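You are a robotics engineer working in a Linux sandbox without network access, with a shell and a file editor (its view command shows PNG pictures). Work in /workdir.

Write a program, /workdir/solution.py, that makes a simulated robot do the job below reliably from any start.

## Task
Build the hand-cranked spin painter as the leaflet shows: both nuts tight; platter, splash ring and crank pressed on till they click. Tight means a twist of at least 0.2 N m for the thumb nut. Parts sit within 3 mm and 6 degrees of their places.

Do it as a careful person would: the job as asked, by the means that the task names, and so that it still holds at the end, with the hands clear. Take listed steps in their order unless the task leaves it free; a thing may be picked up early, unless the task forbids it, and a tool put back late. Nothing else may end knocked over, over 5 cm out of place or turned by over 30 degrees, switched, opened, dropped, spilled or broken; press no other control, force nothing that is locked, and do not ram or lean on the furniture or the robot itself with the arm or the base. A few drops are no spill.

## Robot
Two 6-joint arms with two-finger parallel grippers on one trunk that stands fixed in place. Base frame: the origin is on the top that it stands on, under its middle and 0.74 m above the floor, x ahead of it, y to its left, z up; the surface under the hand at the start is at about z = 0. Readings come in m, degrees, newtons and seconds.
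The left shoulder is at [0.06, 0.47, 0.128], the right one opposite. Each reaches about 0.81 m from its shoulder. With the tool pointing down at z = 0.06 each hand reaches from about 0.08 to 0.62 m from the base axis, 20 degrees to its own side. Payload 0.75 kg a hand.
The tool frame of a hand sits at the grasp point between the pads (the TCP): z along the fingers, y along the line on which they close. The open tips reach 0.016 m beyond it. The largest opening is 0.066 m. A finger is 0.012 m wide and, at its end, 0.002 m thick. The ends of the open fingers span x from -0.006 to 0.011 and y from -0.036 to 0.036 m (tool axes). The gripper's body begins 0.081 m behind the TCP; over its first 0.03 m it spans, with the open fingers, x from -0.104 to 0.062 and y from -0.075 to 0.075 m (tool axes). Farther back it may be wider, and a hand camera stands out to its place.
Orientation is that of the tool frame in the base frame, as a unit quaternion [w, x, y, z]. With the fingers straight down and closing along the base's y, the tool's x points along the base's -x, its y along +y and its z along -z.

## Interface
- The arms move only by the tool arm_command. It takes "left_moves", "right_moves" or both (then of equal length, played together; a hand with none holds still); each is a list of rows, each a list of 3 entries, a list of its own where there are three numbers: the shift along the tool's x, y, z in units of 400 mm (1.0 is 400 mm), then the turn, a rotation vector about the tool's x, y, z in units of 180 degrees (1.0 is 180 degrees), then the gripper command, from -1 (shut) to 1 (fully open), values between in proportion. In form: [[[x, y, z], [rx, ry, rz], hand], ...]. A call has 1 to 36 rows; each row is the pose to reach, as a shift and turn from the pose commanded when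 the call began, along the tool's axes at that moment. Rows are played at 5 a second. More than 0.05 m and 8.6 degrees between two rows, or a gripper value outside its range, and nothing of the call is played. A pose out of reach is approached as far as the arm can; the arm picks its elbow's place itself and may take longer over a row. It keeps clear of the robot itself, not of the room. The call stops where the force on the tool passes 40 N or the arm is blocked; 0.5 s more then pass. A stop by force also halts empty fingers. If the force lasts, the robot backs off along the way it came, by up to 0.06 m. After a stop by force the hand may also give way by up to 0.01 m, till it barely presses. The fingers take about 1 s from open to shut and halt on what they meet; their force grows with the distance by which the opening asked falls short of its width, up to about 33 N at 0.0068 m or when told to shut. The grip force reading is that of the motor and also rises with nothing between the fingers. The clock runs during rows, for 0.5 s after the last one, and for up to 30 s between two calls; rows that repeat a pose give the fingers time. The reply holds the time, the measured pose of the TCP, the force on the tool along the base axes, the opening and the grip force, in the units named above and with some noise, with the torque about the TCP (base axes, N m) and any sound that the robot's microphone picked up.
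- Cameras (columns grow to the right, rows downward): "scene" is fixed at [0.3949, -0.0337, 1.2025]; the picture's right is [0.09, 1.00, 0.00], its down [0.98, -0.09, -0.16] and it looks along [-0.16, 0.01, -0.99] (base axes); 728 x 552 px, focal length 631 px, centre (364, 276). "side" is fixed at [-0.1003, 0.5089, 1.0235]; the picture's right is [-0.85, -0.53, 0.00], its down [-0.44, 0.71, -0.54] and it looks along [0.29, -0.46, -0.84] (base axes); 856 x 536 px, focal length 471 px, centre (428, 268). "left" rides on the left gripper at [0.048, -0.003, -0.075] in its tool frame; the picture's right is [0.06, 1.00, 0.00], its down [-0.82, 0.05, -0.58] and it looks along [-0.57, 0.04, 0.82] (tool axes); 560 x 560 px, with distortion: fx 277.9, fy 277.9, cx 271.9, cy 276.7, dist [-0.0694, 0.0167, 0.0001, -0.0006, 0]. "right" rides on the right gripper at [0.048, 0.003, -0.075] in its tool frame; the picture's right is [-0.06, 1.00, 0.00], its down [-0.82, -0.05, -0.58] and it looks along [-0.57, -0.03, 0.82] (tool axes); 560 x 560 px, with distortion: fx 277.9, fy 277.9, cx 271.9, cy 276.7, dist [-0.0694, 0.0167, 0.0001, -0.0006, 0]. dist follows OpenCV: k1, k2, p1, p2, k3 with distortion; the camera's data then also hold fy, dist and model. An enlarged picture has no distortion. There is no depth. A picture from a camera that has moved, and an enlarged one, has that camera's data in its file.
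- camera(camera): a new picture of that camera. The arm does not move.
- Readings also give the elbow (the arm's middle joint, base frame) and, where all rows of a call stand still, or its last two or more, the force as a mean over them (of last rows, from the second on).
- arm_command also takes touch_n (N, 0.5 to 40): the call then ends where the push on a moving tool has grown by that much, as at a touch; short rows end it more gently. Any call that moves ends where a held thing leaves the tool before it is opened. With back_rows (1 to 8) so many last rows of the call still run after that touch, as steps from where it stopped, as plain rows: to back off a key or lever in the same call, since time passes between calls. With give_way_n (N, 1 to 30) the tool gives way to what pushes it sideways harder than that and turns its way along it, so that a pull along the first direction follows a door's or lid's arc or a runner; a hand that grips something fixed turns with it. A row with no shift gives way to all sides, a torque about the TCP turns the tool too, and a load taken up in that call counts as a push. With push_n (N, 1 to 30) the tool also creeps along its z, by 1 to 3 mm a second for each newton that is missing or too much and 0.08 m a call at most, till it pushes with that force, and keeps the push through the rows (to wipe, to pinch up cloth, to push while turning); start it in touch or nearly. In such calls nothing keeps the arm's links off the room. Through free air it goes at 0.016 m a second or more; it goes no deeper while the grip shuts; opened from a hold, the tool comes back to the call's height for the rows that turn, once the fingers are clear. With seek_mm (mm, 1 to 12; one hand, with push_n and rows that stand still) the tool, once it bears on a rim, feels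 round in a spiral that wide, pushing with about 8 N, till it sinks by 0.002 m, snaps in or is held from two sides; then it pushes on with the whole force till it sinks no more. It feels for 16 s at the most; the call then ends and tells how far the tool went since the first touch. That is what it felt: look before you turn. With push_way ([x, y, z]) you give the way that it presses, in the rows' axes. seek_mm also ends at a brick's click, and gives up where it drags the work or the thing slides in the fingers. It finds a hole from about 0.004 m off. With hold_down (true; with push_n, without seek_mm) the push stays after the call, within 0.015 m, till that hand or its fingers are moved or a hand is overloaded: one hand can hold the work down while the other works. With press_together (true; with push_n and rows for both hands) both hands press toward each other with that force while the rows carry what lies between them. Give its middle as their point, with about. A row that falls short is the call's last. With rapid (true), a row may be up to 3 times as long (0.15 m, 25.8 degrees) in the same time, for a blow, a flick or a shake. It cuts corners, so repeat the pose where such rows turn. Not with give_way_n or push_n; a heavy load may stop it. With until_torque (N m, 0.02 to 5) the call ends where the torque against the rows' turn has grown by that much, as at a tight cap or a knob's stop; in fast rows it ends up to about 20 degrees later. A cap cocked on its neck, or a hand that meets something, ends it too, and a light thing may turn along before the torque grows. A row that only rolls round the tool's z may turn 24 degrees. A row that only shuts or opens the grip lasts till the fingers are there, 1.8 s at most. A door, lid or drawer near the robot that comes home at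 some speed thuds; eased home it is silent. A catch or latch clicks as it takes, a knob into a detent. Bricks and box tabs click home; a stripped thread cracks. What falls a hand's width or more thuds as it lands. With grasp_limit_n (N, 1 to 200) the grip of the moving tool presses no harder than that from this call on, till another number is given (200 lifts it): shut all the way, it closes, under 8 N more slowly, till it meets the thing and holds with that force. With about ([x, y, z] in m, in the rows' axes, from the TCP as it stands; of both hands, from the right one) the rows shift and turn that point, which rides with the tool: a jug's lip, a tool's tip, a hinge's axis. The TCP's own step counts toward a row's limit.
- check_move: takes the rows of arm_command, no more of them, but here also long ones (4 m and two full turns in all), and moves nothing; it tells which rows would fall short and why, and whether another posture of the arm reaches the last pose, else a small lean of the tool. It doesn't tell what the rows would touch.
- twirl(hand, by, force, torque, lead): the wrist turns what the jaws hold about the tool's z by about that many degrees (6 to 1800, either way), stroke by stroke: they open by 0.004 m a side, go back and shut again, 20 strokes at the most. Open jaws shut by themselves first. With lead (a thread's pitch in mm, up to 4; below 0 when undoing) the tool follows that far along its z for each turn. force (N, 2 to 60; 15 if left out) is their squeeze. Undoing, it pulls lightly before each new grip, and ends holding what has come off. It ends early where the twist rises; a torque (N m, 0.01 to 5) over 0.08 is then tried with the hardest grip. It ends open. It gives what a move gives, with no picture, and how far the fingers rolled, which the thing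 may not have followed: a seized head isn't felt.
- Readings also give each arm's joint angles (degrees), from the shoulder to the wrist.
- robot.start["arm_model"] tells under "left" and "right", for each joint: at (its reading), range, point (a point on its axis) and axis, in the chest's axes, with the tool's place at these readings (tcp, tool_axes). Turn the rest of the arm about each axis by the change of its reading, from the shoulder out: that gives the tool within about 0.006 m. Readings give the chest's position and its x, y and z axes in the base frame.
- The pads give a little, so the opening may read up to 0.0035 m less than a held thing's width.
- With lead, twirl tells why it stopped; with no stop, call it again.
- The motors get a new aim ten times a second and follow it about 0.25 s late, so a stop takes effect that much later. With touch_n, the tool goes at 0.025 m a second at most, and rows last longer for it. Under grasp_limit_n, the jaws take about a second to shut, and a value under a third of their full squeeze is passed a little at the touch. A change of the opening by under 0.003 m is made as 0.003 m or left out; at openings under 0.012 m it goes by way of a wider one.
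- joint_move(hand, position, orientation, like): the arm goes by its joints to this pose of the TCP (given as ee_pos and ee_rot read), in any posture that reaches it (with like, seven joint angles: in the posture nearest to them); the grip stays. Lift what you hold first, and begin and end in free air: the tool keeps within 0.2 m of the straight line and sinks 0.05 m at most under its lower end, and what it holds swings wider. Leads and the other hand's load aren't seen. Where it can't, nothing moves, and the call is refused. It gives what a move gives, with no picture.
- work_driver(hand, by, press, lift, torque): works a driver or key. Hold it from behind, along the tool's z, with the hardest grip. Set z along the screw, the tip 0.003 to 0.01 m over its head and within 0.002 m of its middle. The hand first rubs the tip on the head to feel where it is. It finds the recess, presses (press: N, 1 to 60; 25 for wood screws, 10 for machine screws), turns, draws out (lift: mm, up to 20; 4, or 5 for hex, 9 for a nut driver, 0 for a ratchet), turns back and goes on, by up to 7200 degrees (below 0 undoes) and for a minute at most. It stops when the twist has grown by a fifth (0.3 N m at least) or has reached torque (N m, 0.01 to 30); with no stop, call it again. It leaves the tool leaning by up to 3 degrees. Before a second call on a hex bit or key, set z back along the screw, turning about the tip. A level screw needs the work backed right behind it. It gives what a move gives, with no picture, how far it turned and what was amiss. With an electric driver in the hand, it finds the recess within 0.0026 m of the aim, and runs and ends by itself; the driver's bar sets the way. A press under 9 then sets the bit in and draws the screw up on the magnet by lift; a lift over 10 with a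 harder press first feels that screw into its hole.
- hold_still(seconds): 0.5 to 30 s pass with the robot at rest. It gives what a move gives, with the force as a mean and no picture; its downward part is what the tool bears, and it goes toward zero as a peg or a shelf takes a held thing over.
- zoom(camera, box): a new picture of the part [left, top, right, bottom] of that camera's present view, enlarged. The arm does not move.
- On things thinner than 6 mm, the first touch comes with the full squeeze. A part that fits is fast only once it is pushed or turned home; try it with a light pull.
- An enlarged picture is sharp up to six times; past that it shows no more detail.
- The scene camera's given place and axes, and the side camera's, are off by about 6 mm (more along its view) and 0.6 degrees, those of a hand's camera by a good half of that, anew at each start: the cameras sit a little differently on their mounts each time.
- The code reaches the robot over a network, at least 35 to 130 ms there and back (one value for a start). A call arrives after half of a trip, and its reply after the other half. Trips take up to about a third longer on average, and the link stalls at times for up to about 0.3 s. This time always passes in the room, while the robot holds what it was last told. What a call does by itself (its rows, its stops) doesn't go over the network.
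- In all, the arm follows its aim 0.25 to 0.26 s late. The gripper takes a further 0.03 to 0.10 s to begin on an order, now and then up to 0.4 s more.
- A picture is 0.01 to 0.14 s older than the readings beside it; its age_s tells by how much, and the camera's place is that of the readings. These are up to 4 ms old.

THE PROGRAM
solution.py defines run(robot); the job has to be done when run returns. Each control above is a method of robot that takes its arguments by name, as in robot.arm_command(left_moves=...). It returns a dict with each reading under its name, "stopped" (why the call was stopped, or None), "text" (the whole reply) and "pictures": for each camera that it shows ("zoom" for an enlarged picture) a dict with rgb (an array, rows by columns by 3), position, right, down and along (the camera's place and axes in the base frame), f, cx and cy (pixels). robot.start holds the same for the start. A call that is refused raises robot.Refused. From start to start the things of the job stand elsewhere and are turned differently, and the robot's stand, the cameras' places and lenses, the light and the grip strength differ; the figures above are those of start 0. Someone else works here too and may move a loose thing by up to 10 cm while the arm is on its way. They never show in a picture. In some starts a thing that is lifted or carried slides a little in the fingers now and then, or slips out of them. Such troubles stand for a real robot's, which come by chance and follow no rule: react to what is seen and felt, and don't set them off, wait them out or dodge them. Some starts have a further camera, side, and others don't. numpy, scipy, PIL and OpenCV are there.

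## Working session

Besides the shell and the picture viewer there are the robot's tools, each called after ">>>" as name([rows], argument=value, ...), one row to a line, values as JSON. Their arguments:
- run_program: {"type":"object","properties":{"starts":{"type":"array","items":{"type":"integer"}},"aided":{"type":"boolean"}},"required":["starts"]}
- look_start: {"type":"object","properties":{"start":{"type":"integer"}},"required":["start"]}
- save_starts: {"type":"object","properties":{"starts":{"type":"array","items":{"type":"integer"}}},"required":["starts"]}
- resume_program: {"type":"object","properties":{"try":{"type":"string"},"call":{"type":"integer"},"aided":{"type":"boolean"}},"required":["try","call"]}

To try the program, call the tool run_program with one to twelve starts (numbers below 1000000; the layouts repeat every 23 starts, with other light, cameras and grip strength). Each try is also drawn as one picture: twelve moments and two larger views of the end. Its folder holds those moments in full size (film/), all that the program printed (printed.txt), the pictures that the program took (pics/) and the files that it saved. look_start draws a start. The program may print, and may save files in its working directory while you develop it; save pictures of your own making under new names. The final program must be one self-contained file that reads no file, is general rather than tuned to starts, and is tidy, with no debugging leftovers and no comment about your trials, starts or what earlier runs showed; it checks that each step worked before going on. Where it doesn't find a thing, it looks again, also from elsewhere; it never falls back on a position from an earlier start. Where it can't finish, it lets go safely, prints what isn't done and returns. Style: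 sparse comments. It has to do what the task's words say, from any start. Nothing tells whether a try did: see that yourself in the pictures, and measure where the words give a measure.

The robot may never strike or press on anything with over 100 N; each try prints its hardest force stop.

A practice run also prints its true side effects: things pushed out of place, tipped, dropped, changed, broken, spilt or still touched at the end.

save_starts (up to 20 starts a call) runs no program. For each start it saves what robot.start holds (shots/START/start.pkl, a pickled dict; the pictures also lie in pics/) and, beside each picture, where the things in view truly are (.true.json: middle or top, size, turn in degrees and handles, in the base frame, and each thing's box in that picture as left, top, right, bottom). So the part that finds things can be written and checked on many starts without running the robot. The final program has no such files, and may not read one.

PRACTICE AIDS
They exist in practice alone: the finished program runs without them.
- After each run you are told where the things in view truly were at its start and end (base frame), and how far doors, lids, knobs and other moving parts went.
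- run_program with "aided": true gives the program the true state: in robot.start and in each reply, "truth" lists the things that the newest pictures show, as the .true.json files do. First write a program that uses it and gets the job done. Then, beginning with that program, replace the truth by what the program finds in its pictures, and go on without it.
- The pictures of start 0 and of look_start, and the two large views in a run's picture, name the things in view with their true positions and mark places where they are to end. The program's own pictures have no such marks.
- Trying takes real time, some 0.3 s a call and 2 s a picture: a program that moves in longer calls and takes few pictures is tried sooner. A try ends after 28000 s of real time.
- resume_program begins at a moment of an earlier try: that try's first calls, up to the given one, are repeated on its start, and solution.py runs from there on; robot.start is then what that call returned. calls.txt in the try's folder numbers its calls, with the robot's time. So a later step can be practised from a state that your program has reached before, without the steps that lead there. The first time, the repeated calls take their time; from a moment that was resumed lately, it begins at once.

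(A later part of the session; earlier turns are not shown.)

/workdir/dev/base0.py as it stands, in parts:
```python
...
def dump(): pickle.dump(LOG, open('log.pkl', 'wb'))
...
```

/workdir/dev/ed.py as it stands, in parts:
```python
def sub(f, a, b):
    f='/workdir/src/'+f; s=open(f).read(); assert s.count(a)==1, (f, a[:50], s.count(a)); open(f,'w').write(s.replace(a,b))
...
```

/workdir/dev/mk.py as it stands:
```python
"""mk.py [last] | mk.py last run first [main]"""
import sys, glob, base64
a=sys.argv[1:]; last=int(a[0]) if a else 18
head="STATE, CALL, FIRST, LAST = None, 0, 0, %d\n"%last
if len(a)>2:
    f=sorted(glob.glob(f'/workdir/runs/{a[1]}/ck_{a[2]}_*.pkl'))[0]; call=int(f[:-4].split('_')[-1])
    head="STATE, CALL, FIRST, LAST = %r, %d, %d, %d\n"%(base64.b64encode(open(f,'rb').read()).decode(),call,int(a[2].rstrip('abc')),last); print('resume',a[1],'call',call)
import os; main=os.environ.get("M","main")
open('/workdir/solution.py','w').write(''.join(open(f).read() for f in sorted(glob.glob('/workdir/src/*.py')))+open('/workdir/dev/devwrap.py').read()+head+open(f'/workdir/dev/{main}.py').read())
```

```bash
cd /workdir; cat src/c_calib.py src/d_fit.py src/e_kinds.py src/f_find.py
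```

```text
# ---------------------------------------------------------------- calibration

def landmarks(picture):
    """Marks on the table top, found in a view straightened onto it."""
    reach = 1.6 * picture.eye[2] if picture.joints is not None else 3.0
    border = picture.ground(np.array(list(itertools.product((0, 0.5, 1), repeat=2))) * picture.size)
    low = np.maximum(np.maximum(border.min(0), picture.eye - reach)[:2], (-0.15, -0.7))
    high = np.minimum(np.minimum(border.max(0), picture.eye + reach)[:2], (0.7, 0.7))
    if np.any(high - low < 0.03):
        return None
    cell = max(0.7 * MM, np.sqrt(np.prod(high - low)) / 600)
    grid = np.stack(np.meshgrid(*map(np.arange, low, high, (cell, cell)), [0.0], indexing="ij"), -1)[:, :, 0]
    uv = picture.project(grid)
    image = cv2.GaussianBlur(sample(picture.rgb, uv), (0, 0), 1.0).astype(np.float32) + 8
    usable = picture.inside(uv) & (image.max(2) > 75) & (norm((grid - picture.eye)[..., :2]) < reach)
    if usable.sum() < 1000:
        return None
    hue = np.diff(np.log(image), axis=2)
    grey = np.clip(250 * norm((hue - np.median(hue[usable], 0)) * (1.5, 1)), 0, 255).astype(np.uint8)
    mask = cv2.erode(usable.astype(np.uint8), np.ones((11, 11)))
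    keys, looks = cv2.SIFT_create(700, contrastThreshold=0.015, enable_precise_upscale=True).detectAndCompute(grey, mask)
    if len(keys) < 10:
        return None
    places = low + cell * np.array([k.pt[::-1] for k in keys])
    return places, looks, picture.rays(picture.project(np.c_[places, np.zeros(len(places))]))


def shared_marks(a, b):
    pairs = np.array([(m.queryIdx, m.trainIdx) for m, n in cv2.BFMatcher().knnMatch(a[1], b[1], k=2)
                      if m.distance < 0.8 * n.distance], int).reshape(-1, 2)
    pairs = pairs[norm(a[0][pairs[:, 0]] - b[0][pairs[:, 1]]) < 0.08]
    if len(pairs) < 10:
        return None
    H, good = cv2.findHomography(a[0][pairs[:, 0]] / MM, b[0][pairs[:, 1]] / MM, cv2.RANSAC, 0.8)
    if H is None or good.sum() < 10:
        return None
    pairs = pairs[good.ravel() > 0]
    pairs = pairs[::1 + len(pairs) // 40]
    return a[2][pairs[:, 0]], b[2][pairs[:, 1]]


class Calibration:
    """Joint offsets and camera poses that make all views of the table agree."""

    ARM = np.r_[[3 * DEG] * 6, [3 * MM] * 3, [0.4 * DEG] * 3, [0.1 * DEG] * 3, 7 * MM, 7 * MM, 3 * MM, [0.5 * DEG] * 2]
    FIXED = np.r_[[6 * MM] * 3, [0.6 * DEG] * 3]

    def __init__(self, arms, fixed):
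        self.arms = arms
        self.spread = np.concatenate([self.ARM] * len(arms) + [self.FIXED] * len(fixed))
        ends = np.cumsum([0] + [len(self.ARM)] * len(arms) + [len(self.FIXED)] * len(fixed))
        self.slots = dict(zip([*arms, *fixed], map(slice, ends, ends[1:])))
        self.values = np.zeros(len(self.spread))
        self.views, self.links = [], []

    def pose(self, picture, values=None):
        own = (self.values if values is None else values)[self.slots[picture.source]]
        if picture.source in self.arms:
            return self.arms[picture.source].camera(picture.joints, own)
        return picture.given @ twist(own)

    def add(self, picture):
        marks = landmarks(picture)
        if marks is None:
            return
        for k, (other, theirs) in enumerate(self.views):
            if picture.source in self.arms or other.source != picture.source:
                shared = shared_marks(marks, theirs)
                if shared:
                    self.links.append((len(self.views), k, *shared))
        self.views.append((picture, marks))

    def gaps(self, values):
        poses = [self.pose(picture, values) for picture, _ in self.views]
        return np.concatenate([on_plane(poses[i], a) - on_plane(poses[j], b)
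                               for i, j, a, b in self.links])[:, :2].ravel() / (0.5 * MM)

    def solve(self):
        """Returns, for each arm, how many of its views agree with another one."""
        if not self.links:
            return dict.fromkeys(self.arms, 0)
        x = self.values / self.spread
        for scale in (40, 20, 10, 5, 2.5, 1.5, 1, 1, 1):
            r = self.gaps(x * self.spread)
            J = np.array([self.gaps((x + d) * self.spread) - r for d in 1e-4 * np.eye(len(x))]) / 1e-4
            weighted = J / (1 + (r / scale) ** 2)
            x -= np.linalg.solve(weighted @ J.T + np.eye(len(x)), weighted @ r + x)
        self.values = x * self.spread
        for side, arm in self.arms.items():
            arm.error = self.values[self.slots[side]]
        for picture, _ in self.views:
            picture.T = self.pose(picture)
        pieces = np.split(np.abs(self.gaps(self.values)), np.cumsum([2 * len(a) for _, _, a, _ in self.links]))
        agreed = {k for link, r in zip(self.links, pieces) if np.median(r) < 1.5 for k in link[:2]}
        return {side: sum(self.views[k][0].source == side for k in agreed) for side in self.arms}



# ---------------------------------------------------------------- fitting shapes to pictures

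def outline(solids, picture, others=()):
    """The pieces of edge that a picture shows, with their pixels and normals there."""
    pieces = np.concatenate([solid.edges(picture.eye) for solid in solids])
    pieces = pieces[in_sight(picture, pieces.mean(1), [*solids, *others, *picture.blinds])]
    ends = picture.project(pieces)
    return pieces.mean(1), unit(ends[:, 1] - ends[:, 0])[:, ::-1] * (1, -1)


def nudge(pivot, step):
    return pivot @ twist(step) @ inv(pivot)


def pixel_shifts(picture, points, pivot, spread):
    uv = picture.project(points)
    return uv, np.array([picture.project(apply(nudge(pivot, row), points)) - uv
                         for row in np.diag(1e-3 * spread)]) * 1e3


def contrast(across, along):
    return np.maximum(across - along, 0) / (across + along + 0.07 ** 2)


def search(solids, T, picture, pivot, spread, others=()):
    """Tries a grid of small moves about the pivot. Returns the best pose, its score and the grid's steps."""
    points, normals = outline(placed(solids, T), picture, others)
    if len(points) < 10:
        return T, 0.0, spread
    every = 1 + len(points) // 160
    uv, shifts = pixel_shifts(picture, points[::every], pivot, spread)
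    reach, cell = norm(shifts).mean(1), 1.0
    while np.prod(2 * np.floor(reach / cell) + 1) > 2500:
        cell *= 1.15
    counts = np.floor(reach / cell)
    grid = np.stack(np.meshgrid(*[np.arange(-n, n + 1) / max(n, 1) for n in counts]), -1).reshape(-1, 6)
    room = np.abs(shifts).sum(0) + 4 * cell
    low = np.maximum((uv - room).min(0), 0).astype(int)
    crop = picture.tones[low[1]:int((uv + room)[:, 1].max()), low[0]:int((uv + room)[:, 0].max())]
    if min(crop.shape[:2]) < 4 * cell:
        return T, 0.0, spread
    crop = cv2.resize(crop, None, fx=1 / cell, fy=1 / cell, interpolation=cv2.INTER_AREA)
    gx, gy = cv2.Sobel(crop, -1, 1, 0, scale=0.25), cv2.Sobel(crop, -1, 0, 1, scale=0.25)
    xx, xy, yy = (gx * gx).sum(2), (gx * gy).sum(2), (gy * gy).sum(2)
    angles = np.arange(8, dtype=np.float32)[:, None, None] * np.pi / 8
    across = (xx + yy + (xx - yy) * np.cos(2 * angles)) / 2 + xy * np.sin(2 * angles)
    maps = contrast(across, xx + yy - across) * np.minimum(0.6 + across ** 2 / (across ** 2 + 0.002), 1.4)
    bins = np.round(np.arctan2(*normals[::every].T[::-1]) * 8 / np.pi).astype(int) % 8
    at = ((uv - low + 0.5 + np.tensordot(grid, shifts, 1)) / cell).astype(int)
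    scores = maps[bins, at[..., 1].clip(0, len(xx) - 1), at[..., 0].clip(0, xx.shape[1] - 1)].mean(1)
    scores *= 1 - 0.04 * (grid ** 2).sum(1)
    return nudge(pivot, grid[scores.argmax()] * spread) @ T, scores.max(), spread / np.maximum(counts, 1)


def nearest_edges(picture, uv, normals, window):
    """How far along each normal the likeliest edge lies, and how clear it is."""
    steps = np.arange(-window - 1, window + 1.01, 0.25)
    spots = uv[:, None] + steps[:, None] * normals[:, None]
    a, b, c = (sample(picture.tones, spots + k * normals[:, None, ::-1] * (1, -1)) for k in (-1, 0, 1))
    across = norm((a + b + c)[:, 8:] - (a + b + c)[:, :-8]) ** 2 / 9
    peak = np.pad((across[:, 1:-1] >= across[:, 2:]) & (across[:, 1:-1] >= across[:, :-2]), ((0, 0), (1, 1)))
    clear = peak * contrast(across, norm(a - c)[:, 4:-4] ** 2) * np.exp(-(steps[4:-4] / window) ** 2)
    return steps[4:-4][clear.argmax(1)], clear.max(1)


def refine(solids, T, pictures, pivot, spread, others=(), windows=(4, 3, 2, 2)):
    """Draws the shape's edges onto the pictures'. Returns the pose and the share of edges that were met."""
    x, start = np.zeros(6), T
    for window in windows:
        rows = []
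        for picture in pictures:
            points, normals = outline(placed(solids, T), picture, others)
            if len(points) >= 10:
                uv, shifts = pixel_shifts(picture, points, pivot, spread)
                rows.append(((shifts * normals).sum(2).T, *nearest_edges(picture, uv, normals, window)))
        if not rows:
            return start, 0.0
        J, gaps, clear = map(np.concatenate, zip(*rows))
        weighted = J.T * clear / (1 + (2.5 * gaps / window) ** 2) * min(1, 100 / len(gaps))
        x += np.linalg.solve(weighted @ J + 4 * np.eye(6), weighted @ gaps - 4 * x)
        T = nudge(pivot, x * spread) @ start
    return T, clear.mean()


def match(solids, T, picture, spread, pivot=None, others=()):
    """Finds a shape within `spread` (three shifts, three turns about the pivot) of a pose."""
    spread = np.array(spread, float)
    at = shift(*T[:3, 3]) if pivot is None else pivot
    found, _, steps = search(solids, T, picture, at, spread, others)
    at = shift(*found[:3, 3]) if pivot is None else pivot
    found = search(solids, found, picture, at, np.minimum(2 * steps, spread), others)[0]
    return refine(solids, found, [picture], at, spread, others)


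# ---------------------------------------------------------------- the kit

SMALL, MEDIUM, LARGE, POST = -58.8, -13.5, 66.8, 145.0


def lying(height, slope=0.0, side=1):
    return shift(z=height * MM) @ turn(1, slope * DEG) @ turn(0, side * np.pi / 2)


def inverted(height):
    return shift(z=height * MM) @ turn(0, np.pi)


class Kind:
    """A sort of part: z up from its underside, x along it. It looks alike every `period` degrees."""

    def __init__(self, name, paints, solids, period=0, rests=(), coloured=None):
        self.name, self.paints, self.solids, self.period = name, paints.split(), solids, period * DEG
        self.coloured = solids[:coloured]
        points = hull(self.coloured)
        self.coloured_hull = points[ConvexHull(points).vertices]
        self.rests = list(rests) or [np.eye(4)]
        self.hull = hull(solids)
        self.height, self.radius = self.hull[:, 2].max(), norm(self.hull[:, :2]).max()


def gear(count, *steps):
    heights = [10] + [top for _, top in steps]
    return [Round(1.25 * count + 2.3, 0, 10, count=count)] + [
        Round(radius, low, top, bevel=1) for (radius, top), low in zip(steps, heights)]


BASE = Kind("base", "brown", [Block((-165, -62.3, 0), (165, 62.3, 16.5))]
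            + [Round(3, 18, 47, bevel=1, x=x) for x in (SMALL, MEDIUM, LARGE)]
            + [Round(4, 18, 76, bevel=1, x=x) for x in (-POST, POST)], 360, coloured=1)
COLLAR = Kind("axle collar", "white", [Round(10, 0, 8, bore=3.35)])
SMALL_GEAR = Kind("small gear", "blue", gear(12, (9.95, 26), (5.9, 50), (4, 60)), 30)
MEDIUM_GEAR = Kind("medium gear", "red", gear(24, (10, 26)), 15)
LARGE_GEAR = Kind("large gear", "yellow", gear(40, (12, 26), (7, 40), (4, 52)), 9)
SPACER = Kind("long spacer", "black", [Round(11, 0, 35, bore=4.45)])
BRIDGE = Kind("bridge plate", "white", [Block((-163, -24, 0), (163, 24, 8), [(-POST, 4.7), (POST, 4.7), (LARGE, 7.7)]),
                                        Round(12, 8, 17, bore=6.6, x=SMALL)], 360, [shift(z=12 * MM), np.eye(4)], 1)
WASHER = Kind("washer", "white", [Round(12, 0, 2, bore=4.35)], 0, [shift(z=13 * MM)])
NUT = Kind("thumb nut", "brass", [Round(13.1, 2.8, 13.3).showing(
    (polygon(13, 12, 15), 4.3), (polygon(13, 12, 15), 13.3), (circle(4.3), 13.3))], 30)
TUB = Kind("splash tub", "pink", [Round(62, 0, 56, bore=58.85), Round(58.85, 0, 4, bore=15), Round(15.7, 4, 11, bore=12.55)])
PLATTER = Kind("platter", "black sheen", [
    Round(39.4, 12, 14.8).showing((polygon(39.4, 20), 14.5), (polygon(38.4, 20), 15.8)),
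    Block((-16.4, -16.4, 15.8), (16.4, 16.4, 25)).showing(
        (polygon(16.4, 4, 45), 15.8), (polygon(16.4, 4, 45), 25), (polygon(15.3, 4, 45), 26.7))], 90)
CANVAS = Kind("small blank canvas", "cream", [Block((-24.9, -24.9, 0), (24.9, 24.9, 17.4))], 90)
RING = Kind("splash ring", "white", [
    Round(66.1, 0, 9.2, bore=46.2).showing((circle(66.1), 9.2), (circle(46.2), 6.2)),
    Round(49.4, 9.2, 22.4, bore=46.2).showing((circle(49.4), 22.4), (circle(46.2), 22.4))])
CRANK = Kind("crank", "green", [Round(12, 0, 14, bore=4.15), Block((10, -6.3, 0), (45.8, 6.3, 7)),
                                Round(8, 7, 33.4, bevel=1.8, x=38)], 360,
             [lying(12, 6), lying(12, 6, -1), np.eye(4)], 2)
WASHER_REST = Kind("washer rest", "brown", [Block((-45, -16, 0), (45, 16, 5))]
                   + [Block((x - 5, -16, 5), (x + 5, 16, 13)) for x in (-26, 26)], 180)
BRIDGE_REST = Kind("bridge rest", "brown", [Block((-94, -8, 0), (94, 8, 4))]
                   + [Block((x - 6, -22, 0), (x + 6, 22, 12)) for x in (-100, 100)], 180)
LEAFLET = placed([Block((0, -210, 0), (0.5, 210, 305))], turn(1, 30 * DEG))


class Grip:
    """Where the fingertips pinch a part (mm), and the part's width there."""

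    def __init__(self, width, z, x=0.0, y=0.0, yaws=(0, 180), force=200):
        self.width, self.place, self.yaws, self.force = width * MM, np.array([x, y, z]) * MM, yaws, force
        self.opening = min(self.width + 12 * MM, Arm.OPEN)

    def fits(self, width):
        return max(self.width - 4.5 * MM, 0.8 * MM) < width < self.width + 3 * MM

    def tools(self):
        """Poses of the tool in the part's frame."""
        return [tool_pose(self.place + 5 * MM * abs(np.sin(pitch)) * UP, yaw * DEG, pitch) @ inv(PINCH)
                for yaw in self.yaws for pitch in np.arange(-60, 61, 10) * DEG]


GRIPS = {
    COLLAR: [Grip(20, 2.8, yaws=[0])],
    SMALL_GEAR: [Grip(19.9, 15, yaws=[0, 15])],
    MEDIUM_GEAR: [Grip(20, 14, yaws=[0])],
    LARGE_GEAR: [Grip(24, 14, yaws=[0])],
    SPACER: [Grip(22, 20, yaws=[0])],
    BRIDGE: [Grip(48, 1.5)],
    WASHER: [Grip(24, -2.5, yaws=[0])],
    NUT: [Grip(26, 2.5, x=-3.5, yaws=[0])],
    TUB: [Grip(31.4, 5.5, yaws=[0])],
    PLATTER: [Grip(33.4, 17.5, yaws=[0])],
    CANVAS: [Grip(49.8, 5, yaws=[0], force=12)],
    RING: [Grip(3.2, 11, y=47.8)],
    CRANK: [Grip(24, 5), Grip(16, 22, x=38, yaws=[90, -90])],
}


class Seat:
    """A part's place on the base (mm): where it ends, at what height it meets its host, how far the hand may lean."""

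    def __init__(self, kind, x, z, mouth, host=BASE, lean=62, yaw=0, period=None):
        self.kind, self.host, self.depth, self.lean = kind, host, (mouth - z) * MM, lean * DEG
        self.at, self.period = flat(x * MM, 0, z * MM, yaw * DEG), period * DEG if period else kind.period


SEATS = [*(Seat(COLLAR, x, 18, 47) for x in (SMALL, MEDIUM, LARGE)),
         Seat(SMALL_GEAR, SMALL, 26, 47), Seat(MEDIUM_GEAR, MEDIUM, 26, 47), Seat(LARGE_GEAR, LARGE, 26, 47),
         *(Seat(SPACER, x, 18, 76) for x in (-POST, POST)),
         Seat(BRIDGE, 0, 53, 77),
         *(Seat(WASHER, x, 61, 76) for x in (-POST, POST)),
         *(Seat(NUT, x, 63, 76, lean=5) for x in (-POST, POST)),
         Seat(TUB, SMALL, 61, 70, BRIDGE), Seat(PLATTER, SMALL, 75.7, 86, SMALL_GEAR, lean=15),
         Seat(CANVAS, SMALL, 91, 102.5, PLATTER), Seat(RING, SMALL, 111, 117, TUB, lean=15, yaw=90, period=180),
         Seat(CRANK, LARGE, 66, 78, LARGE_GEAR, lean=15)]
KIT = collections.Counter([BASE, *(seat.kind for seat in SEATS)])
STACKS = [{WASHER, WASHER_REST}, {BRIDGE, BRIDGE_REST}]
MESHES = {MEDIUM_GEAR: SMALL_GEAR, LARGE_GEAR: MEDIUM_GEAR}
PRESSED = {PLATTER, RING, CRANK}


# ---------------------------------------------------------------- finding parts

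# Brightness, red over green and green over blue, as logarithms against the table: middle and tolerance.
PAINTS = {
    "table": ((-0.1, 0.0, 0.0), (0.7, 0.1, 0.12)),
    "white": ((0.1, -0.15, -0.26), (0.7, 0.13, 0.15)),
    "cream": ((0.1, -0.13, -0.22), (0.7, 0.13, 0.13)),
    "black": ((-1.1, -0.11, -0.2), (0.85, 0.14, 0.17)),
    "sheen": ((-0.6, -0.14, -0.25), (1.1, 0.14, 0.18)),
    "brown": ((-0.65, 0.05, -0.13), (0.55, 0.13, 0.13)),
    "brass": ((-0.2, 0.03, 0.5), (0.9, 0.3, 0.36)),
    "yellow": ((-0.25, 0.0, 0.95), (0.8, 0.22, 0.5)),
    "red": ((-0.55, 0.72, -0.25), (0.8, 0.35, 0.25)),
    "blue": ((-0.75, -0.47, -0.57), (0.9, 0.28, 0.28)),
    "pink": ((-0.2, 0.33, -0.42), (0.8, 0.27, 0.22)),
    "green": ((-0.6, -0.42, 0.15), (0.9, 0.28, 0.28)),
}
WORK_AREA = np.array([[-0.14, -0.76], [0.74, 0.62]])


def table_tone(picture):
    spots = np.mgrid[0:0.5:0.01, -0.5:0.5:0.01, 0:1].reshape(3, -1).T
    tones = sample(picture.tones, picture.project(spots[in_sight(picture, spots, picture.blinds)]))
    return np.median(tones[(tones[:, 0] - tones[:, 2] > 0.15) & (tones[:, 1] > np.log(80))], 0)


def painted(picture, paint, points=None):
    """Where a picture has a paint's colour: at these points, or as a mask."""
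    tones = picture.tones if points is None else sample(picture.tones, picture.project(points))
    middle, tolerance = np.float32(PAINTS[paint])
    mix = np.float32([[1 / 3, 1, 0], [1 / 3, -1, 1], [1 / 3, 0, -1]])
    return ((((tones - picture.table) @ mix - middle) / tolerance) ** 2).sum(-1) < 1


def colour_share(kind, T, picture, others=()):
    points = np.concatenate([apply(T @ solid.at, solid.core) for solid in kind.coloured])
    seen = in_sight(picture, points, [*others, *picture.blinds, *placed(kind.solids[len(kind.coloured):], T) * (kind is CRANK)])
    return max(painted(picture, paint, points[seen]).mean() for paint in kind.paints) if seen.sum() > 3 else 0.0


def blobs(picture, paint):
    mask = cv2.morphologyEx(painted(picture, paint).astype(np.uint8), cv2.MORPH_OPEN, np.ones((2, 2), np.uint8))
    contours, nesting = cv2.findContours(mask, cv2.RETR_CCOMP, cv2.CHAIN_APPROX_SIMPLE)
    return [cv2.convexHull(c).astype(np.float32) for k, c in enumerate(contours)
            if nesting[0, k, 3] < 0 and cv2.contourArea(c) > 30]


def centroid(polygon):
    m = cv2.moments(polygon)
    return np.array([m["m10"], m["m01"]]) / max(m["m00"], 1e-9)


def guesses(kind, blob, picture):
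    """Poses in which a part would look about like this patch of colour."""
    area, middle = cv2.contourArea(blob), centroid(blob)
    found = []
    for rest in kind.rests:
        points = apply(rest, kind.coloured_hull)
        height = points[:, 2].mean()
        spot = picture.ground(middle, height)[0] * (1, 1, 0)
        if np.any(spot[:2] < WORK_AREA[0]) or np.any(spot[:2] > WORK_AREA[1]):
            continue
        span = kind.period if upright(rest) else 2 * np.pi
        trials = []
        for yaw in np.arange(0, span, 7.5 * DEG) if span > np.pi / 4 else [0.0]:
            T = shift(*spot) @ turn(2, yaw) @ shift(*-points.mean(0)[:2])
            shape = cv2.convexHull(picture.project(apply(T, points)).astype(np.float32))
            own, off = cv2.contourArea(shape), middle - centroid(shape)
            if not 0.15 < area / (own + 1) < 4:
                break
            both = cv2.intersectConvexConvex(shape + np.float32(off), blob)[0]
            T[:2, 3] += (spot - picture.ground(middle - off, height)[0])[:2]
            trials.append((both / (own + area - both), T @ rest))
        found += [trial for k, trial in enumerate(trials)
                  if trial[0] >= max(0.45, trials[k - 1][0], trials[(k + 1) % len(trials)][0])]
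    found.sort(key=lambda trial: -trial[0])
    return [T for share, T in found[:6] if share > found[0][0] - 0.15]


def upright(T):
    return T[2, 2] > 0.97


def judge(kind, T, picture, reach, others=()):
    """Fits a resting part near a pose. Returns the pose and how well its edges and its colour agree, from 0 to 1."""
    swing = min(kind.period / 2 if upright(T) else 1, 10 * DEG + 6 * DEG * (kind.radius < 0.1))
    T, edges = match(kind.solids, T, picture, [reach, reach, 0, 0, 0, swing], others=others)
    return T, edges, colour_share(kind, T, picture, others)


def sightings(picture, kinds):
    patches = {paint: blobs(picture, paint) for paint in {paint for kind in kinds for paint in kind.paints}}
    for kind in kinds:
        for blob in itertools.chain(*map(patches.get, kind.paints)):
            for guess in guesses(kind, blob, picture):
                whole = in_sight(picture, apply(guess, kind.coloured_hull), picture.blinds).mean()
                sharp = 2 * kind.radius * picture.f / norm(guess[:3, 3] - picture.eye)
                if whole > 0.7 and sharp > 13:
                    T, edges, colour = judge(kind, guess, picture, 4 * MM + 0.12 * kind.radius)
                    score = edges * min(1.0, colour / 0.7)
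                    if score > 0.3:
                        yield kind, T, score * min(1.0, sharp / 30)


def alike(kind, a, b):
    turned = wrap(yaw_of(a) - yaw_of(b), kind.period) if kind.period > np.pi / 4 else 0
    return norm(a[:3, 3] - b[:3, 3]) < 7 * MM and a[:3, 2] @ b[:3, 2] > 0.9 and abs(turned) < 20 * DEG


def ranked(seen):
    """The sightings, best first, each scored together with those that agree with it."""
    scored = []
    for kind, T, score in seen:
        support = sorted((s for other, U, s in seen if other is kind and alike(kind, T, U)), reverse=True)
        scored.append((kind, T, score + 0.25 * sum(support[1:4])))
    return sorted(scored, key=lambda sighting: -sighting[2])


def find_leaflet(pictures):
    """The foot of the leaflet: the pose that has paper on its sheet and bare table round its foot."""
    sheet = apply(turn(1, 30 * DEG), np.mgrid[0:1, -0.2:0.201:0.05, 0.01:0.2:0.06].reshape(3, -1).T)
    bare = np.r_[np.mgrid[-0.012:0, -0.2:0.201:0.04, 0:1].reshape(3, -1).T,
                 np.mgrid[-0.02:0.03:0.01, -0.222:0.23:0.444, 0:1].reshape(3, -1).T]
    places = np.mgrid[0.38:0.66:0.008, -0.32:0.25:0.008, 0:1].reshape(3, -1).T
    best = (-np.inf, None)
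    masks = [[painted(picture, paint).astype(np.float32) for paint in ("table", "white")] for picture in pictures]
    for yaw in np.arange(-12, 13, 3) * DEG:
        score = np.zeros(len(places))
        for picture, (table, white) in zip(pictures, masks):
            for points, mask in ((sheet, white - 2 * table), (bare, table - 2 * white)):
                uv = picture.project(places[:, None] + apply(turn(2, yaw), points))
                score += (sample(mask, uv) * picture.inside(uv)).mean(1)
        if score.max() > best[0]:
            best = score.max(), flat(*places[score.argmax()], yaw)
    foot = best[1]
    for picture in pictures[:1]:
        foot = match(LEAFLET, foot, picture, [0.02, 0.05, 0, 0, 0, 4 * DEG])[0]
    return foot
```

```bash
cd /workdir; cat src/g_room.py src/h_survey.py dev/devwrap.py dev/s.sh
```

```text
# ---------------------------------------------------------------- room and routes

class Part:
    def __init__(self, kind, T, score=1.0):
        self.kind, self.T, self.score, self.fitted = kind, T, score, False

    @property
    def solids(self):
        return placed(self.kind.solids, self.T)

    @property
    def footprint(self):
        return footprint(apply(self.T, self.kind.hull))


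def footprint(points):
    return cv2.convexHull((points[:, :2] / MM).astype(np.float32))


def overlap(a, b):
    return cv2.intersectConvexConvex(a, b)[0] / min(cv2.contourArea(a), cv2.contourArea(b))


class Room:
    """What stands on the table, and ways for an arm to get past it."""

    SHEET = np.mgrid[0:1, -0.21:0.211:0.015, 0:0.31:0.015].reshape(3, -1).T
    TENT = np.r_[apply(turn(1, 30 * DEG), SHEET), apply(shift(0.305) @ turn(1, -30 * DEG), SHEET)]
    CRUISE = 0.085

    def __init__(self, arms):
        self.parts, self.leaflet, self.spread = [], None, [0.0]
        self.tried, self.shunned = [], []
        feet = [shift(*arm.shoulder[:2]) for arm in arms]
        self.feet = [[Round(50, 0, 70)], *([Round(118, 0, 15).moved(T)] for T in feet)]
        pole = Round(28, 0, 450).moved(shift(z=0.08) @ turn(1, -20 * DEG))
        self.body = hull([*sum(self.feet, []), pole, *(Round(70, 15, 110).moved(T) for T in feet)])
        self.dice = np.random.default_rng(0)

    def solids(self, *skip):
        return [solid for part in self.parts if part not in skip for solid in part.solids]

    def taken(self):
        """Footprints of the robot and the leaflet."""
        return [footprint(hull(foot)) for foot in self.feet] + [footprint(apply(self.leaflet, self.TENT))]

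    def rise(self, part, T):
        """How far over a pose a part has to be to be clear of what stands in or under it."""
        points = hull(self.solids(part))
        inside = box(*np.array([part.kind.hull.min(0) - UP, part.kind.hull.max(0) + UP]) / MM).moved(T).distance(points) < 0
        return HOVER + max(0.0, points[inside, 2].max(initial=0) - T[2, 3]) * upright(T)

    def obstacles(self, *skip):
        """Points, each with the distance to keep from it."""
        groups = [(self.body, 5 * MM)] + [(apply(part.T, part.kind.hull), 0) for part in self.parts if part not in skip]
        if self.leaflet is not None:
            groups.append((apply(self.leaflet, self.TENT), 14 * MM))
        return np.concatenate([np.c_[points, np.full(len(points), pad)] for points, pad in groups])

    def clearance(self, arm, q, width, obstacles, load=()):
        """The least room, up to 3 cm, round arm, hand and load; the table is not counted."""
        shoulder, elbow, _, tool = arm.stand() @ np.array(arm.chain(q + arm.bias(q)))
        hand = placed([*HAND, *fingers(width), *load], tool)
        near = obstacles[norm(obstacles[:, :3] - tool[:3, 3]) < 0.26]
        high = obstacles[obstacles[:, 2] > 0.15]
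        gaps = [(solid.distance(near[:, :3]) - near[:, 3]).min(initial=0.03) for solid in hand]
        gaps.append((FOREARM.moved(elbow).distance(high[:, :3]) - high[:, 3]).min(initial=0.03))
        # Walls may stand close beyond the shoulder, the outermost part and the leaflet.
        side, corners = np.sign(arm.shoulder[1]), hull(hand[:len(HAND)])
        outermost = max(side * arm.shoulder[1] - 0.02, *(side * y for y in self.spread))
        walls = [outermost + 0.11 - (side * corners[:, 1]).max(),
                 max(0.112, outermost + 0.13 - side * arm.shoulder[1])
                 - (side * (apply(shoulder, UPPER_ARM.hull) - arm.shoulder)[:, 1]).max()]
        if self.leaflet is not None:
            walls.append(self.leaflet[0, 3] + 0.25 - corners[:, 0].max())
        return min(*gaps, max(min(walls), 4 * min(walls)), corners[:, 2].min() - 0.01)

    @staticmethod
    def via(arm, q, height, radius):
        """Joints for the tool raised to a height and, as asked or as needed, drawn in towards the shoulder."""
        T = arm.tool(q)
        T[2, 3] = max(T[2, 3], height)
        out = (T[:3, 3] - arm.shoulder) * (1, 1, 0)
        pulls = (norm(out) - radius if radius else 0) + np.arange(0, 0.3, 0.01)
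        options = arm.joints(np.array([shift(*-pull * unit(out)) for pull in pulls]) @ T)
        return options[np.isfinite(options[:, 0]).argmax()]

    def route(self, arm, goal, width, load=()):
        """Waypoints from where the arm is to some joints: up, across at cruising height and down, or round about."""
        obstacles, ends = self.obstacles(), np.array([arm.q, goal])
        tools, hand = arm.tool(ends), hull([*fingers(width), *load])
        at_ends = np.array([self.clearance(arm, q, width, obstacles, load) for q in ends])
        lows = np.array([apply(T, hand)[:, 2].min() for T in tools])

        def spare(q):
            T = arm.tool(q)
            away = T[:3, 3] - tools[:, :3, 3]
            over = apply(T, hand)[:, 2].min() - min(self.CRUISE, *(lows + 2 * (norm(away[:, :2]) - 0.025).clip(0)))
            wanted = min(18 * MM, *(at_ends - 2 * MM + 0.15 * norm(away)))
            return over + 8 * MM if over < -8 * MM else self.clearance(arm, q, width, obstacles, load) - wanted

        heights = self.CRUISE + (tools[:, 2, 3] - lows).max() + np.array([0, 0.035, 0.07, 0.11, 0.16])
        usual = [self.via(arm, q, *way) for q in ends for way in itertools.product(heights, (None, 0.45, 0.33))]
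        for count, allowance in ((0, 0), (60, 0), (200, -4 * MM)):
            others = ends + self.dice.normal(size=(count, 2, 6)) * (9, 10, 13, 0, 12, 30) * DEG
            stops = [q for q in [*usual, *others.reshape(-1, 6)] if arm.allows(q) and spare(q) >= allowance]
            way = shortest_way(arm, np.array([*ends, *stops]), lambda q: spare(q) >= allowance)
            if way is not None:
                return way
        raise Failed("there is no clear way for the arm")


def shortest_way(arm, stops, free):
    """The shortest chain of stops from the first to the second along which all joints are free, or None."""
    tips = arm.tool(stops)[:, :3, 3]
    lengths = norm(tips - tips[:, None]) + 0.08 * abs(stops - stops[:, None]).max(-1) + 0.02
    clear = functools.cache(lambda a, b: all(map(free, arm.rows([stops[b]], stops[a], 0.02))))
    for _ in range(300):
        before, chain = dijkstra(lengths, indices=0, return_predecessors=True)[1], [1]
        if before[1] < 0:
            return None
        while chain[0]:
            chain.insert(0, before[chain[0]])
        legs = [sorted(leg) for leg in zip(chain, chain[1:])]
        a, b = next((leg for leg in legs if not clear(*leg)), (0, 0))
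        if a == b:
            return list(stops[chain[1:]])
        lengths[a, b] = lengths[b, a] = 0
    return None


Stance = collections.namedtuple("Stance", "cost tool hover")
Plan = collections.namedtuple("Plan", "cost part goal seat arm grip pick place")
HOVER = 0.022
SURE = 0.75


def stances(arm, T, period, G, rise, lean):
    """The ways to have the tool at G on a part at T, cheapest first, with the joints that hover over each."""
    tools = T @ turn(2, np.arange(0, 2 * np.pi - 1e-3, period or 15 * DEG)) @ G
    q, hover = arm.joints(tools), arm.joints(shift(z=rise) @ tools)
    leans = np.arccos(np.clip(-tools[:, 2, 2], -1, 1))
    costs = (leans / (15 * DEG)) ** 2 + ((50 - hover[:, 2] / DEG).clip(0) / 14) ** 2 + (q[:, 5] / (130 * DEG)) ** 4
    usable = np.isfinite(costs) & (hover[:, 2] > 22 * DEG) & (leans < lean) & (abs(tools[:, 2, 1]) < 0.13)
    return sorted((Stance(*s) for s in zip(costs[usable], tools[usable], hover[usable])), key=lambda s: s.cost)


def best_stance(room, arm, options, width, obstacles, bound):
    best = Stance(bound, None, None)
    for stance in options:
        if stance.cost >= best.cost:
            break
        gap = min(room.clearance(arm, q, width, obstacles) for q in (arm.joints(stance.tool), stance.hover))
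        tried = sum(norm(difference(stance.tool, T) * (20, 20, 20, 1, 1, 0.5)) < 0.15 for T in room.tried)
        cost = stance.cost + (max(0.0, 10 * MM - gap) / (5 * MM)) ** 2 + 2 * tried ** 2
        if gap > 1.5 * MM and cost < best.cost and hull(placed(fingers(width)[::2], stance.tool))[:, 2].min() > -2.5 * MM:
            best = stance._replace(cost=cost)
    return best if best.tool is not None else None


def pick_rise(kind, T, G):
    """How far over its grip the hand waits and looks."""
    return HOVER + max(0.0, apply(T, kind.hull)[:, 2].max() - (T @ G @ PINCH)[2, 3])


def plan_carry(room, arms, part, start, goal, seat=None, bound=40.0):
    """The cheapest arm, grip and stances for carrying a part to its seat or to another pose, or None."""
    kind, obstacles, choices, best = part.kind, room.obstacles(part), [], None
    period, lean = (seat.period, seat.lean) if seat else (kind.period, 62 * DEG)
    rise = room.rise(part, goal) if seat else HOVER
    for arm, grip in itertools.product(arms, GRIPS[kind][:1] if seat else GRIPS[kind]):
        for G in grip.tools():
            picks = stances(arm, start, kind.period, G, pick_rise(kind, start, G), 62 * DEG)
            places = stances(arm, goal, period, G, rise, lean) if picks else None
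            if places:
                choices.append((picks[0].cost + places[0].cost, arm, grip, picks, places))
    for least, arm, grip, picks, places in sorted(choices, key=lambda choice: choice[0]):
        if least >= bound:
            break
        pick = best_stance(room, arm, picks, grip.opening, obstacles, bound - places[0].cost)
        place = pick and best_stance(room, arm, places, grip.opening, obstacles, bound - pick.cost)
        if place:
            bound = pick.cost + place.cost
            best = Plan(bound, part, goal, seat, arm, grip, pick, place)
    return best


def free_spots(room, arms, part):
    """Some places on the table with room for a part, in easy reach of one arm or of both."""
    spots = np.mgrid[0.08:room.leaflet[0, 3]:0.015, -0.33:0.331:0.015].reshape(2, -1).T
    outlines = room.taken() + [other.footprint for other in room.parts if other is not part]
    gaps = np.array([min(-cv2.pointPolygonTest(outline, tuple(spot / MM), True) for outline in outlines)
                     for spot in spots]) * MM - part.kind.radius
    spots, crowded = spots[gaps > 0.015], ((0.05 - gaps[gaps > 0.015]).clip(0) / 0.02) ** 2
    reach = np.array([((norm(spots - arm.shoulder[:2]) - 0.38) / 0.1) ** 2 for arm in arms])
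    chosen = []
    for costs in (*reach, reach.sum(0)):
        few = []
        for spot in spots[np.argsort(costs + crowded)]:
            if len(few) < 3 and all(norm(spot - other) > 0.06 for other in few + room.shunned):
                few.append(spot)
        chosen += few
    return chosen


def plan_relay(room, arms, part, goal, seat, bound):
    """A first carry to a free spot, from which a second one gets the part to its seat; or None."""
    best = None
    yaws = np.arange(0, 360, 45) * DEG if part.kind.period > np.pi else [yaw_of(goal)]
    for spot, yaw in itertools.product(free_spots(room, arms, part), yaws):
        T = flat(*spot, 0.0, yaw)
        second = plan_carry(room, arms, part, T, goal, seat, bound)
        first = second and plan_carry(room, arms, part, part.T, T, None, bound - second.cost)
        if first:
            best = first._replace(cost=first.cost + second.cost)
            bound = best.cost - 0.5
    return best


# ---------------------------------------------------------------- surveying the table

class Survey:
    """Calibrates the arms and keeps track of where the parts are."""

    # Hand poses for the left arm: place, yaw, pitch and roll. The right arm mirrors them.
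    HIGH_VIEWS = [(0.30, 0.30, 0.18, 30, 0, 0), (0.30, 0.28, 0.17, 120, -10, 0), (0.22, 0.12, 0.2, 40, -20, 0)]
    LOW_VIEWS = [(0.19, 0.17, 0.14, 150, 0, 15), (0.16, 0.07, 0.14, 60, 20, 0), (0.18, 0.0, 0.135, 0, -10, -12),
                 (0.28, 0.02, 0.14, 100, 0, 0), (0.32, 0.25, 0.14, -50, 5, 10)]

    def __init__(self, robot):
        self.robot = robot
        self.arms = {side: Arm(robot, side) for side in ("left", "right")}
        self.fixed = {camera: Picture(data, camera) for camera, data in robot.start["pictures"].items()
                      if camera not in self.arms}
        self.calibration = Calibration(self.arms, self.fixed)
        self.room = Room(self.arms.values())
        self.tones, self.active = {}, None

    def go(self, arm, goal, width=None, load=(), by=None):
        if not reachable(goal):
            raise Failed("a pose is out of reach")
        if self.active not in (None, arm):
            self.park()
        self.active = arm
        grip = None if width is None else arm.opening(width)
        stops = [goal] if by is None or not reachable(by) else [by, goal]
        reply = arm.travel(self.room.route(arm, stops[0], max(arm.width, width or 0), load) + stops[1:], grip)
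        if reply["stopped"] or norm(arm.tool()[:3, 3] - arm.tool(goal)[:3, 3]) > 0.025:
            raise Failed("the arm did not get where it was sent")

    @staticmethod
    def parked(arm):
        return arm.joints(tool_pose((0.36, 0.88 * arm.shoulder[1], 0.24), 0))

    def park(self):
        if self.active:
            self.go(self.active, self.parked(self.active), Arm.OPEN)
            self.active = None

    def fixed_view(self, camera, box=None):
        if box is None:
            data = self.robot.camera(camera=camera)["pictures"][camera]
        else:
            data = self.robot.zoom(camera=camera, box=[int(b) for b in box])["pictures"]["zoom"]
        picture = Picture(data, camera)
        picture.T, picture.table = self.calibration.pose(picture), self.tones.get(camera)
        picture.masks = placed([solid for arm in self.arms.values() for solid in arm.solids()], inv(picture.T))
        return picture

    def overview(self):
        """Whole and enlarged views of the work area from the fixed cameras."""
        pictures = [self.fixed_view(camera) for camera in self.fixed]
        area = np.mgrid[-0.05:0.66:0.03, -0.62:0.56:0.03, 0:1].reshape(3, -1).T
        for whole in list(pictures):
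            uv = whole.project(area)
            uv = uv[whole.inside(uv)]
            low, size = uv.min(0), np.ptp(uv, axis=0)
            count = 3 if whole.source == "scene" else 2
            for corner in itertools.product(np.linspace(0, 1 - 1.2 / count, count), repeat=2):
                tile = low + size * corner, low + size * np.add(corner, 1.2 / count)
                if np.all((uv > tile[0]) & (uv < tile[1]), 1).mean() > 0.04:
                    pictures.append(self.fixed_view(whole.source, np.concatenate(tile)))
        return pictures

    def hand_view(self, arm, target=None, radius=0.0):
        """A picture from the hand's camera, enlarged to this radius round a target."""
        box = None
        if target is not None:
            whole = arm.lens
            whole.T = arm.camera()
            half = np.clip(whole.f * radius / norm(target - whole.eye), whole.size[0] / 12, whole.size[0] / 2)
            middle = np.clip(whole.project(target), half, whole.size - half)
            box = *(middle - half), *(middle + half)
        picture = arm.look(box)
        picture.table = self.tones.get(arm.side)
        return picture

    def tour(self, arm, views):
        side, pictures = np.sign(arm.shoulder[1]), []
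        for x, y, z, yaw, pitch, roll in views:
            T = tool_pose((x, side * y, z), -side * yaw * DEG, pitch * DEG) @ turn(0, side * roll * DEG)
            q = arm.joints(T)
            if reachable(q) and self.room.clearance(arm, q, Arm.OPEN, self.room.obstacles()) > 0.02:
                with contextlib.suppress(Failed):
                    self.go(arm, q, Arm.OPEN)
                    arm.play([arm.aim])
                    pictures.append(self.hand_view(arm))
        return pictures

    def calibrate(self, pictures):
        for picture in pictures:
            self.calibration.add(picture)
        agreed = self.calibration.solve()
        for picture in pictures:
            picture.T = self.calibration.pose(picture)
        return agreed

    def set_tones(self, pictures):
        for source in {picture.source for picture in pictures} - set(self.tones):
            self.tones[source] = np.median([table_tone(picture) for picture in pictures if picture.source == source
                                            and picture.f < 1.2 * min(p.f for p in pictures if p.source == source)], 0)
        for picture in pictures:
            picture.table = self.tones[picture.source]

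    def prepare(self):
        for arm in self.arms.values():
            arm.travel([self.parked(arm)], 1.0)
        pictures = self.overview()
        self.set_tones(pictures)
        self.calibrate(pictures)
        self.room.leaflet = find_leaflet(pictures[:len(self.fixed)])
        for arm, views in itertools.product(self.arms.values(), (self.HIGH_VIEWS, self.LOW_VIEWS)):
            toured = self.tour(arm, views)
            agreed = self.calibrate(toured)
            pictures += toured
        self.park()
        if min(agreed.values()) < 4:
            raise Failed("the arms could not be calibrated")
        for picture in pictures:
            picture.T = self.calibration.pose(picture)
        self.set_tones(pictures)
        self.calibration.views.clear()
        self.take_stock(pictures, [*KIT, WASHER_REST, BRIDGE_REST])
        self.search(KIT)

    def take_stock(self, pictures, kinds):
        """Adds the parts that these pictures show; where two claim one spot, the larger and surer one stays."""
        seen = [Part(*s) for s in ranked([s for picture in pictures for s in sightings(picture, kinds)]) if s[2] > 0.42]
        claims = sorted(self.room.parts + seen, key=lambda part: (not part.fitted, -part.score * part.kind.radius ** 0.2))
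        rests = [part.footprint for part in claims if part.kind is WASHER_REST]
        taken, kept = self.room.taken(), []
        for part in claims:
            outline = part.footprint
            if not part.fitted:
                if any(overlap(outline, other) > 0.6 for other in taken) or any(
                        {part.kind, other.kind} not in STACKS and overlap(outline, theirs) > 0.3 for other, theirs in kept):
                    continue
                if part.kind is WASHER and part.T[2, 3] > 0.01 and not any(overlap(outline, rest) > 0.5 for rest in rests):
                    continue
            kept.append((part, outline))
        self.room.parts = [part for part, _ in kept]
        self.room.spread += [part.T[1, 3] for part in self.room.parts if part.score > SURE]

    def outlooks(self):
        """Pictures of the table from ever more places."""
        self.park()
        yield self.overview()
        for arm in self.arms.values():
            yield self.tour(arm, [(0.3, 0.16, 0.24, 0, 0, 0)]) + self.overview()
        for arm, bearing in itertools.product(self.arms.values(), range(-25, 110, 32)):
            ahead = np.array([np.cos(bearing * DEG), -np.sin(bearing * DEG)])
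            yield self.tour(arm, [(*(abs(arm.shoulder[:2]) + out * ahead), 0.2, bearing, pitch, 0)
                                  for out, pitch in ((0.28, -35), (0.44, -10))])

    def search(self, wanted):
        """Looks until so many parts of each kind are known with some certainty."""
        def missing():
            return [kind for kind, count in wanted.items()
                    if sum(part.kind is kind and part.score > SURE for part in self.room.parts) < count]

        outlooks = self.outlooks()
        while missing() and (pictures := next(outlooks, None)) is not None:
            self.take_stock(pictures, [*missing(), WASHER_REST])

import pickle, time, sys, os, io, base64, zlib, traceback
np.set_printoptions(precision=2, suppress=True, linewidth=220)
_LOGF = None
_R = None
def dbg(*a):
    global _LOGF
    if _LOGF is None: _LOGF = open('dbg.txt', 'w')
    print(f'{_R.n if _R else 0:4d}', *a, file=_LOGF, flush=True)
def pose(T): return '[%.1f %.1f %.1f | %.1f tilt %.1f]' % (*(T[:3, 3] / MM), yaw_of(T) / DEG, np.arccos(np.clip(T[2, 2], -1, 1)) / DEG)
def six(d): return '(%.2f %.2f %.2f | %.2f %.2f %.2f)' % (*(d[:3] / MM), *(d[3:] / DEG))
def _named():
    out = {'K:' + k: v for k, v in globals().items() if isinstance(v, Kind)}
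    out.update({'S:%d' % i: s for i, s in enumerate(SEATS)})
    out.update({'G:%s:%d' % (k.name, i): g for k, gs in GRIPS.items() for i, g in enumerate(gs)})
    out.update({'C:' + k: v for k, v in globals().items() if isinstance(v, type) and v.__module__ == Kind.__module__})
    out['robot'] = _R
    return out
def dumps(obj):
    ids = {id(v): k for k, v in _named().items() if v is not None}
    class P(pickle.Pickler):
        def persistent_id(s, o):
            if isinstance(o, np.ndarray) and o.ndim == 3 and o.shape[0] > 200 and o.shape[1] > 200: return 'none'
            return ids.get(id(o))
    f = io.BytesIO(); P(f).dump(obj); return zlib.compress(f.getvalue())
def loads(b):
    named = _named()
    class U(pickle.Unpickler):
        def persistent_load(s, k): return named.get(k)
    return U(io.BytesIO(zlib.decompress(b))).load()
class Recorder:
    def __init__(s, robot):
        global _R
        _R = s
        s._r, s.start, s.Refused, s.log, s.n, s.npic = robot, robot.start, robot.Refused, [], 0, 0
        s.t = 0; s.fits = []
    def __getattr__(s, name):
        def call(**kw):
            s.n += 1
            r = getattr(s._r, name)(**kw)
            s.t = r.get('time', s.t)
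            if name in ('camera', 'zoom'): s.npic += 1
            s.log.append((name, kw, {k: v for k, v in r.items() if k not in ('pictures', 'truth')}))
            ex = [x for x in r['text'].split('\n') if not x.startswith(('left_', 'right_', 'chest', 'time', 'left joints', 'right joints', 'taken', 'hardest', 'stops so')) and 'of its own' not in x]
            if ex and name not in ('camera', 'zoom', 'check_move'): dbg(f'   [{name}]', ' | '.join(ex)[:400])
            return r
        return call
    def save(s):
        pickle.dump(({k: v for k, v in s.start.items() if k != 'pictures'}, s.log), open('log.pkl', 'wb'))
        open('fits.pkl', 'wb').write(dumps(s.fits))
def checkpoint(ws, tag):
    views, links = ws.calibration.views, ws.calibration.links
    ws.calibration.views, ws.calibration.links = [], []
    open(f'ck_{tag}_{_R.n}.pkl', 'wb').write(dumps(ws))
    ws.calibration.views, ws.calibration.links = views, links
_pic_init = Picture.__init__
def _pi(self, *a):
    _pic_init(self, *a); self.no = _R.npic if _R else 0; self.call = _R.n if _R else 0
Picture.__init__ = _pi
_match = match
def match(solids, T, picture, spread, pivot=None, others=()):
    out = _match(solids, T, picture, spread, pivot, others)
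    f = sys._getframe(1); names = []
    while f: names.append(f.f_code.co_name); f = f.f_back
    if _R and 'sightings' not in names:
        bare = copy.copy(picture); bare.rgb = None; bare.__dict__.pop('tones', None)
        if 'find_work' in names: return out
        _R.fits.append(dict(by=names[:3], solids=solids, T=T, picture=bare, spread=spread, pivot=pivot, others=others, out=out))
        dbg('      fit', len(_R.fits) - 1, names[0] if names[0] != 'judge' else names[1], 'pic', picture.no, six(difference(out[0], T)), '%.2f' % out[1])
    return out
#!/bin/bash
# s.sh run : short log
grep -v '  approach\|  lower \|  carry\|fit .* \(feel\|inspect\|check\|find_leaflet\)' /workdir/runs/$1*/dbg.txt | sed 's/np.float64//g; s/array//g' | cut -c1-${2:-210}
```

```bash
cd /workdir/dev; python - <<'E'
from ed import *
sub('/workdir/dev/devwrap.py', "s.t = 0; s.fits = []", "s.t = 0; s.fits = []; s.truths = []")
sub('/workdir/dev/devwrap.py', "            if name in ('camera', 'zoom'): s.npic += 1\n", "            if name in ('camera', 'zoom'):\n                s.npic += 1\n                if 'truth' in r: s.truths.append((s.n, s.npic, r['truth']))\n")
sub('/workdir/dev/devwrap.py', "        open('fits.pkl', 'wb')", "        pickle.dump(s.truths, open('truths.pkl', 'wb'))\n        open('fits.pkl', 'wb')")
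E
cat ed.py; cat names.py; python mk.py; python -m pyflakes ../solution.py 2>&1 | head; python names.py; df -h /workdir | tail -1; ls ../runs | tail -20
```

```text
def sub(f, a, b):
    f='/workdir/src/'+f; s=open(f).read(); assert s.count(a)==1, (f, a[:50], s.count(a)); open(f,'w').write(s.replace(a,b))
def between(f, a, b, new):
    f='/workdir/src/'+f; s=open(f).read(); i=s.index(a); j=s.index(b,i) if b else len(s); open(f,'w').write(s[:i]+new+s[j:])
"""crude undefined-name check"""
import ast,builtins,sys
src=open(sys.argv[1] if len(sys.argv)>1 else '/workdir/solution.py').read(); t=ast.parse(src)
defined=set(dir(builtins)); attrs=set()
for n in ast.walk(t):
    if isinstance(n,(ast.FunctionDef,ast.ClassDef)): defined.add(n.name); attrs.add(n.name)
    elif isinstance(n,ast.Name) and isinstance(n.ctx,ast.Store): defined.add(n.id); attrs.add(n.id)
    elif isinstance(n,ast.arg): defined.add(n.arg)
    elif isinstance(n,ast.alias): defined.add((n.asname or n.name).split('.')[0])
    elif isinstance(n,ast.ExceptHandler) and n.name: defined.add(n.name)
    elif isinstance(n,ast.Attribute) and isinstance(n.ctx,ast.Store): attrs.add(n.attr)
used={n.id for n in ast.walk(t) if isinstance(n,ast.Name) and isinstance(n.ctx,ast.Load)}|{n.attr for n in ast.walk(t) if isinstance(n,ast.Attribute) and isinstance(n.ctx,ast.Load)}
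print('undefined',{n.id for n in ast.walk(t) if isinstance(n,ast.Name)}-defined)
print('attrs',{n.attr for n in ast.walk(t) if isinstance(n,ast.Attribute) and isinstance(n.value,ast.Name) and n.value.id in('self','arm','room','part','kind','seat','plan','picture','grip')}-attrs)
print('unused',{n.name for n in ast.walk(t) if isinstance(n,(ast.FunctionDef,ast.ClassDef)) and not n.name.startswith('__')}-used)
python3.13: No module named pyflakes
undefined set()
attrs set()
unused {'inverted', 'persistent_load', 'persistent_id', 'run'}
/dev/vda        252G  2.1G   80G   3% /
029_start0
029_start6
030_start0
030_start6
031_start0
031_start6
032_start0
032_start6
033_start0
033_start6
034_start0
034_start6
035_start0
035_start1
036_start0
036_start1
037_start0
037_start1
038_start0
038_start1Traceback (most recent call last):
  File "<stdin>", line 2, in <module>
  File "/workdir/dev/ed.py", line 2, in sub
    f='/workdir/src/'+f; s=open(f).read(); assert s.count(a)==1, (f, a[:50], s.count(a)); open(f,'w').write(s.replace(a,b))
                           ~~~~^^^
FileNotFoundError: [Errno 2] No such file or directory: '/workdir/src//workdir/dev/devwrap.py'
```

```bash
cd /workdir/dev; python - <<'E'
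from ed import *
sub('../dev/devwrap.py', "s.t = 0; s.fits = []", "s.t = 0; s.fits = []; s.truths = []")
sub('../dev/devwrap.py', "            if name in ('camera', 'zoom'): s.npic += 1\n", "            if name in ('camera', 'zoom'):\n                s.npic += 1\n                if 'truth' in r: s.truths.append((s.n, s.npic, r['truth']))\n")
sub('../dev/devwrap.py', "        open('fits.pkl', 'wb')", "        pickle.dump(s.truths, open('truths.pkl', 'wb'))\n        open('fits.pkl', 'wb')")
E
python mk.py; python names.py
```

```text
undefined set()
attrs set()
unused {'persistent_load', 'persistent_id', 'inverted', 'run'}
```

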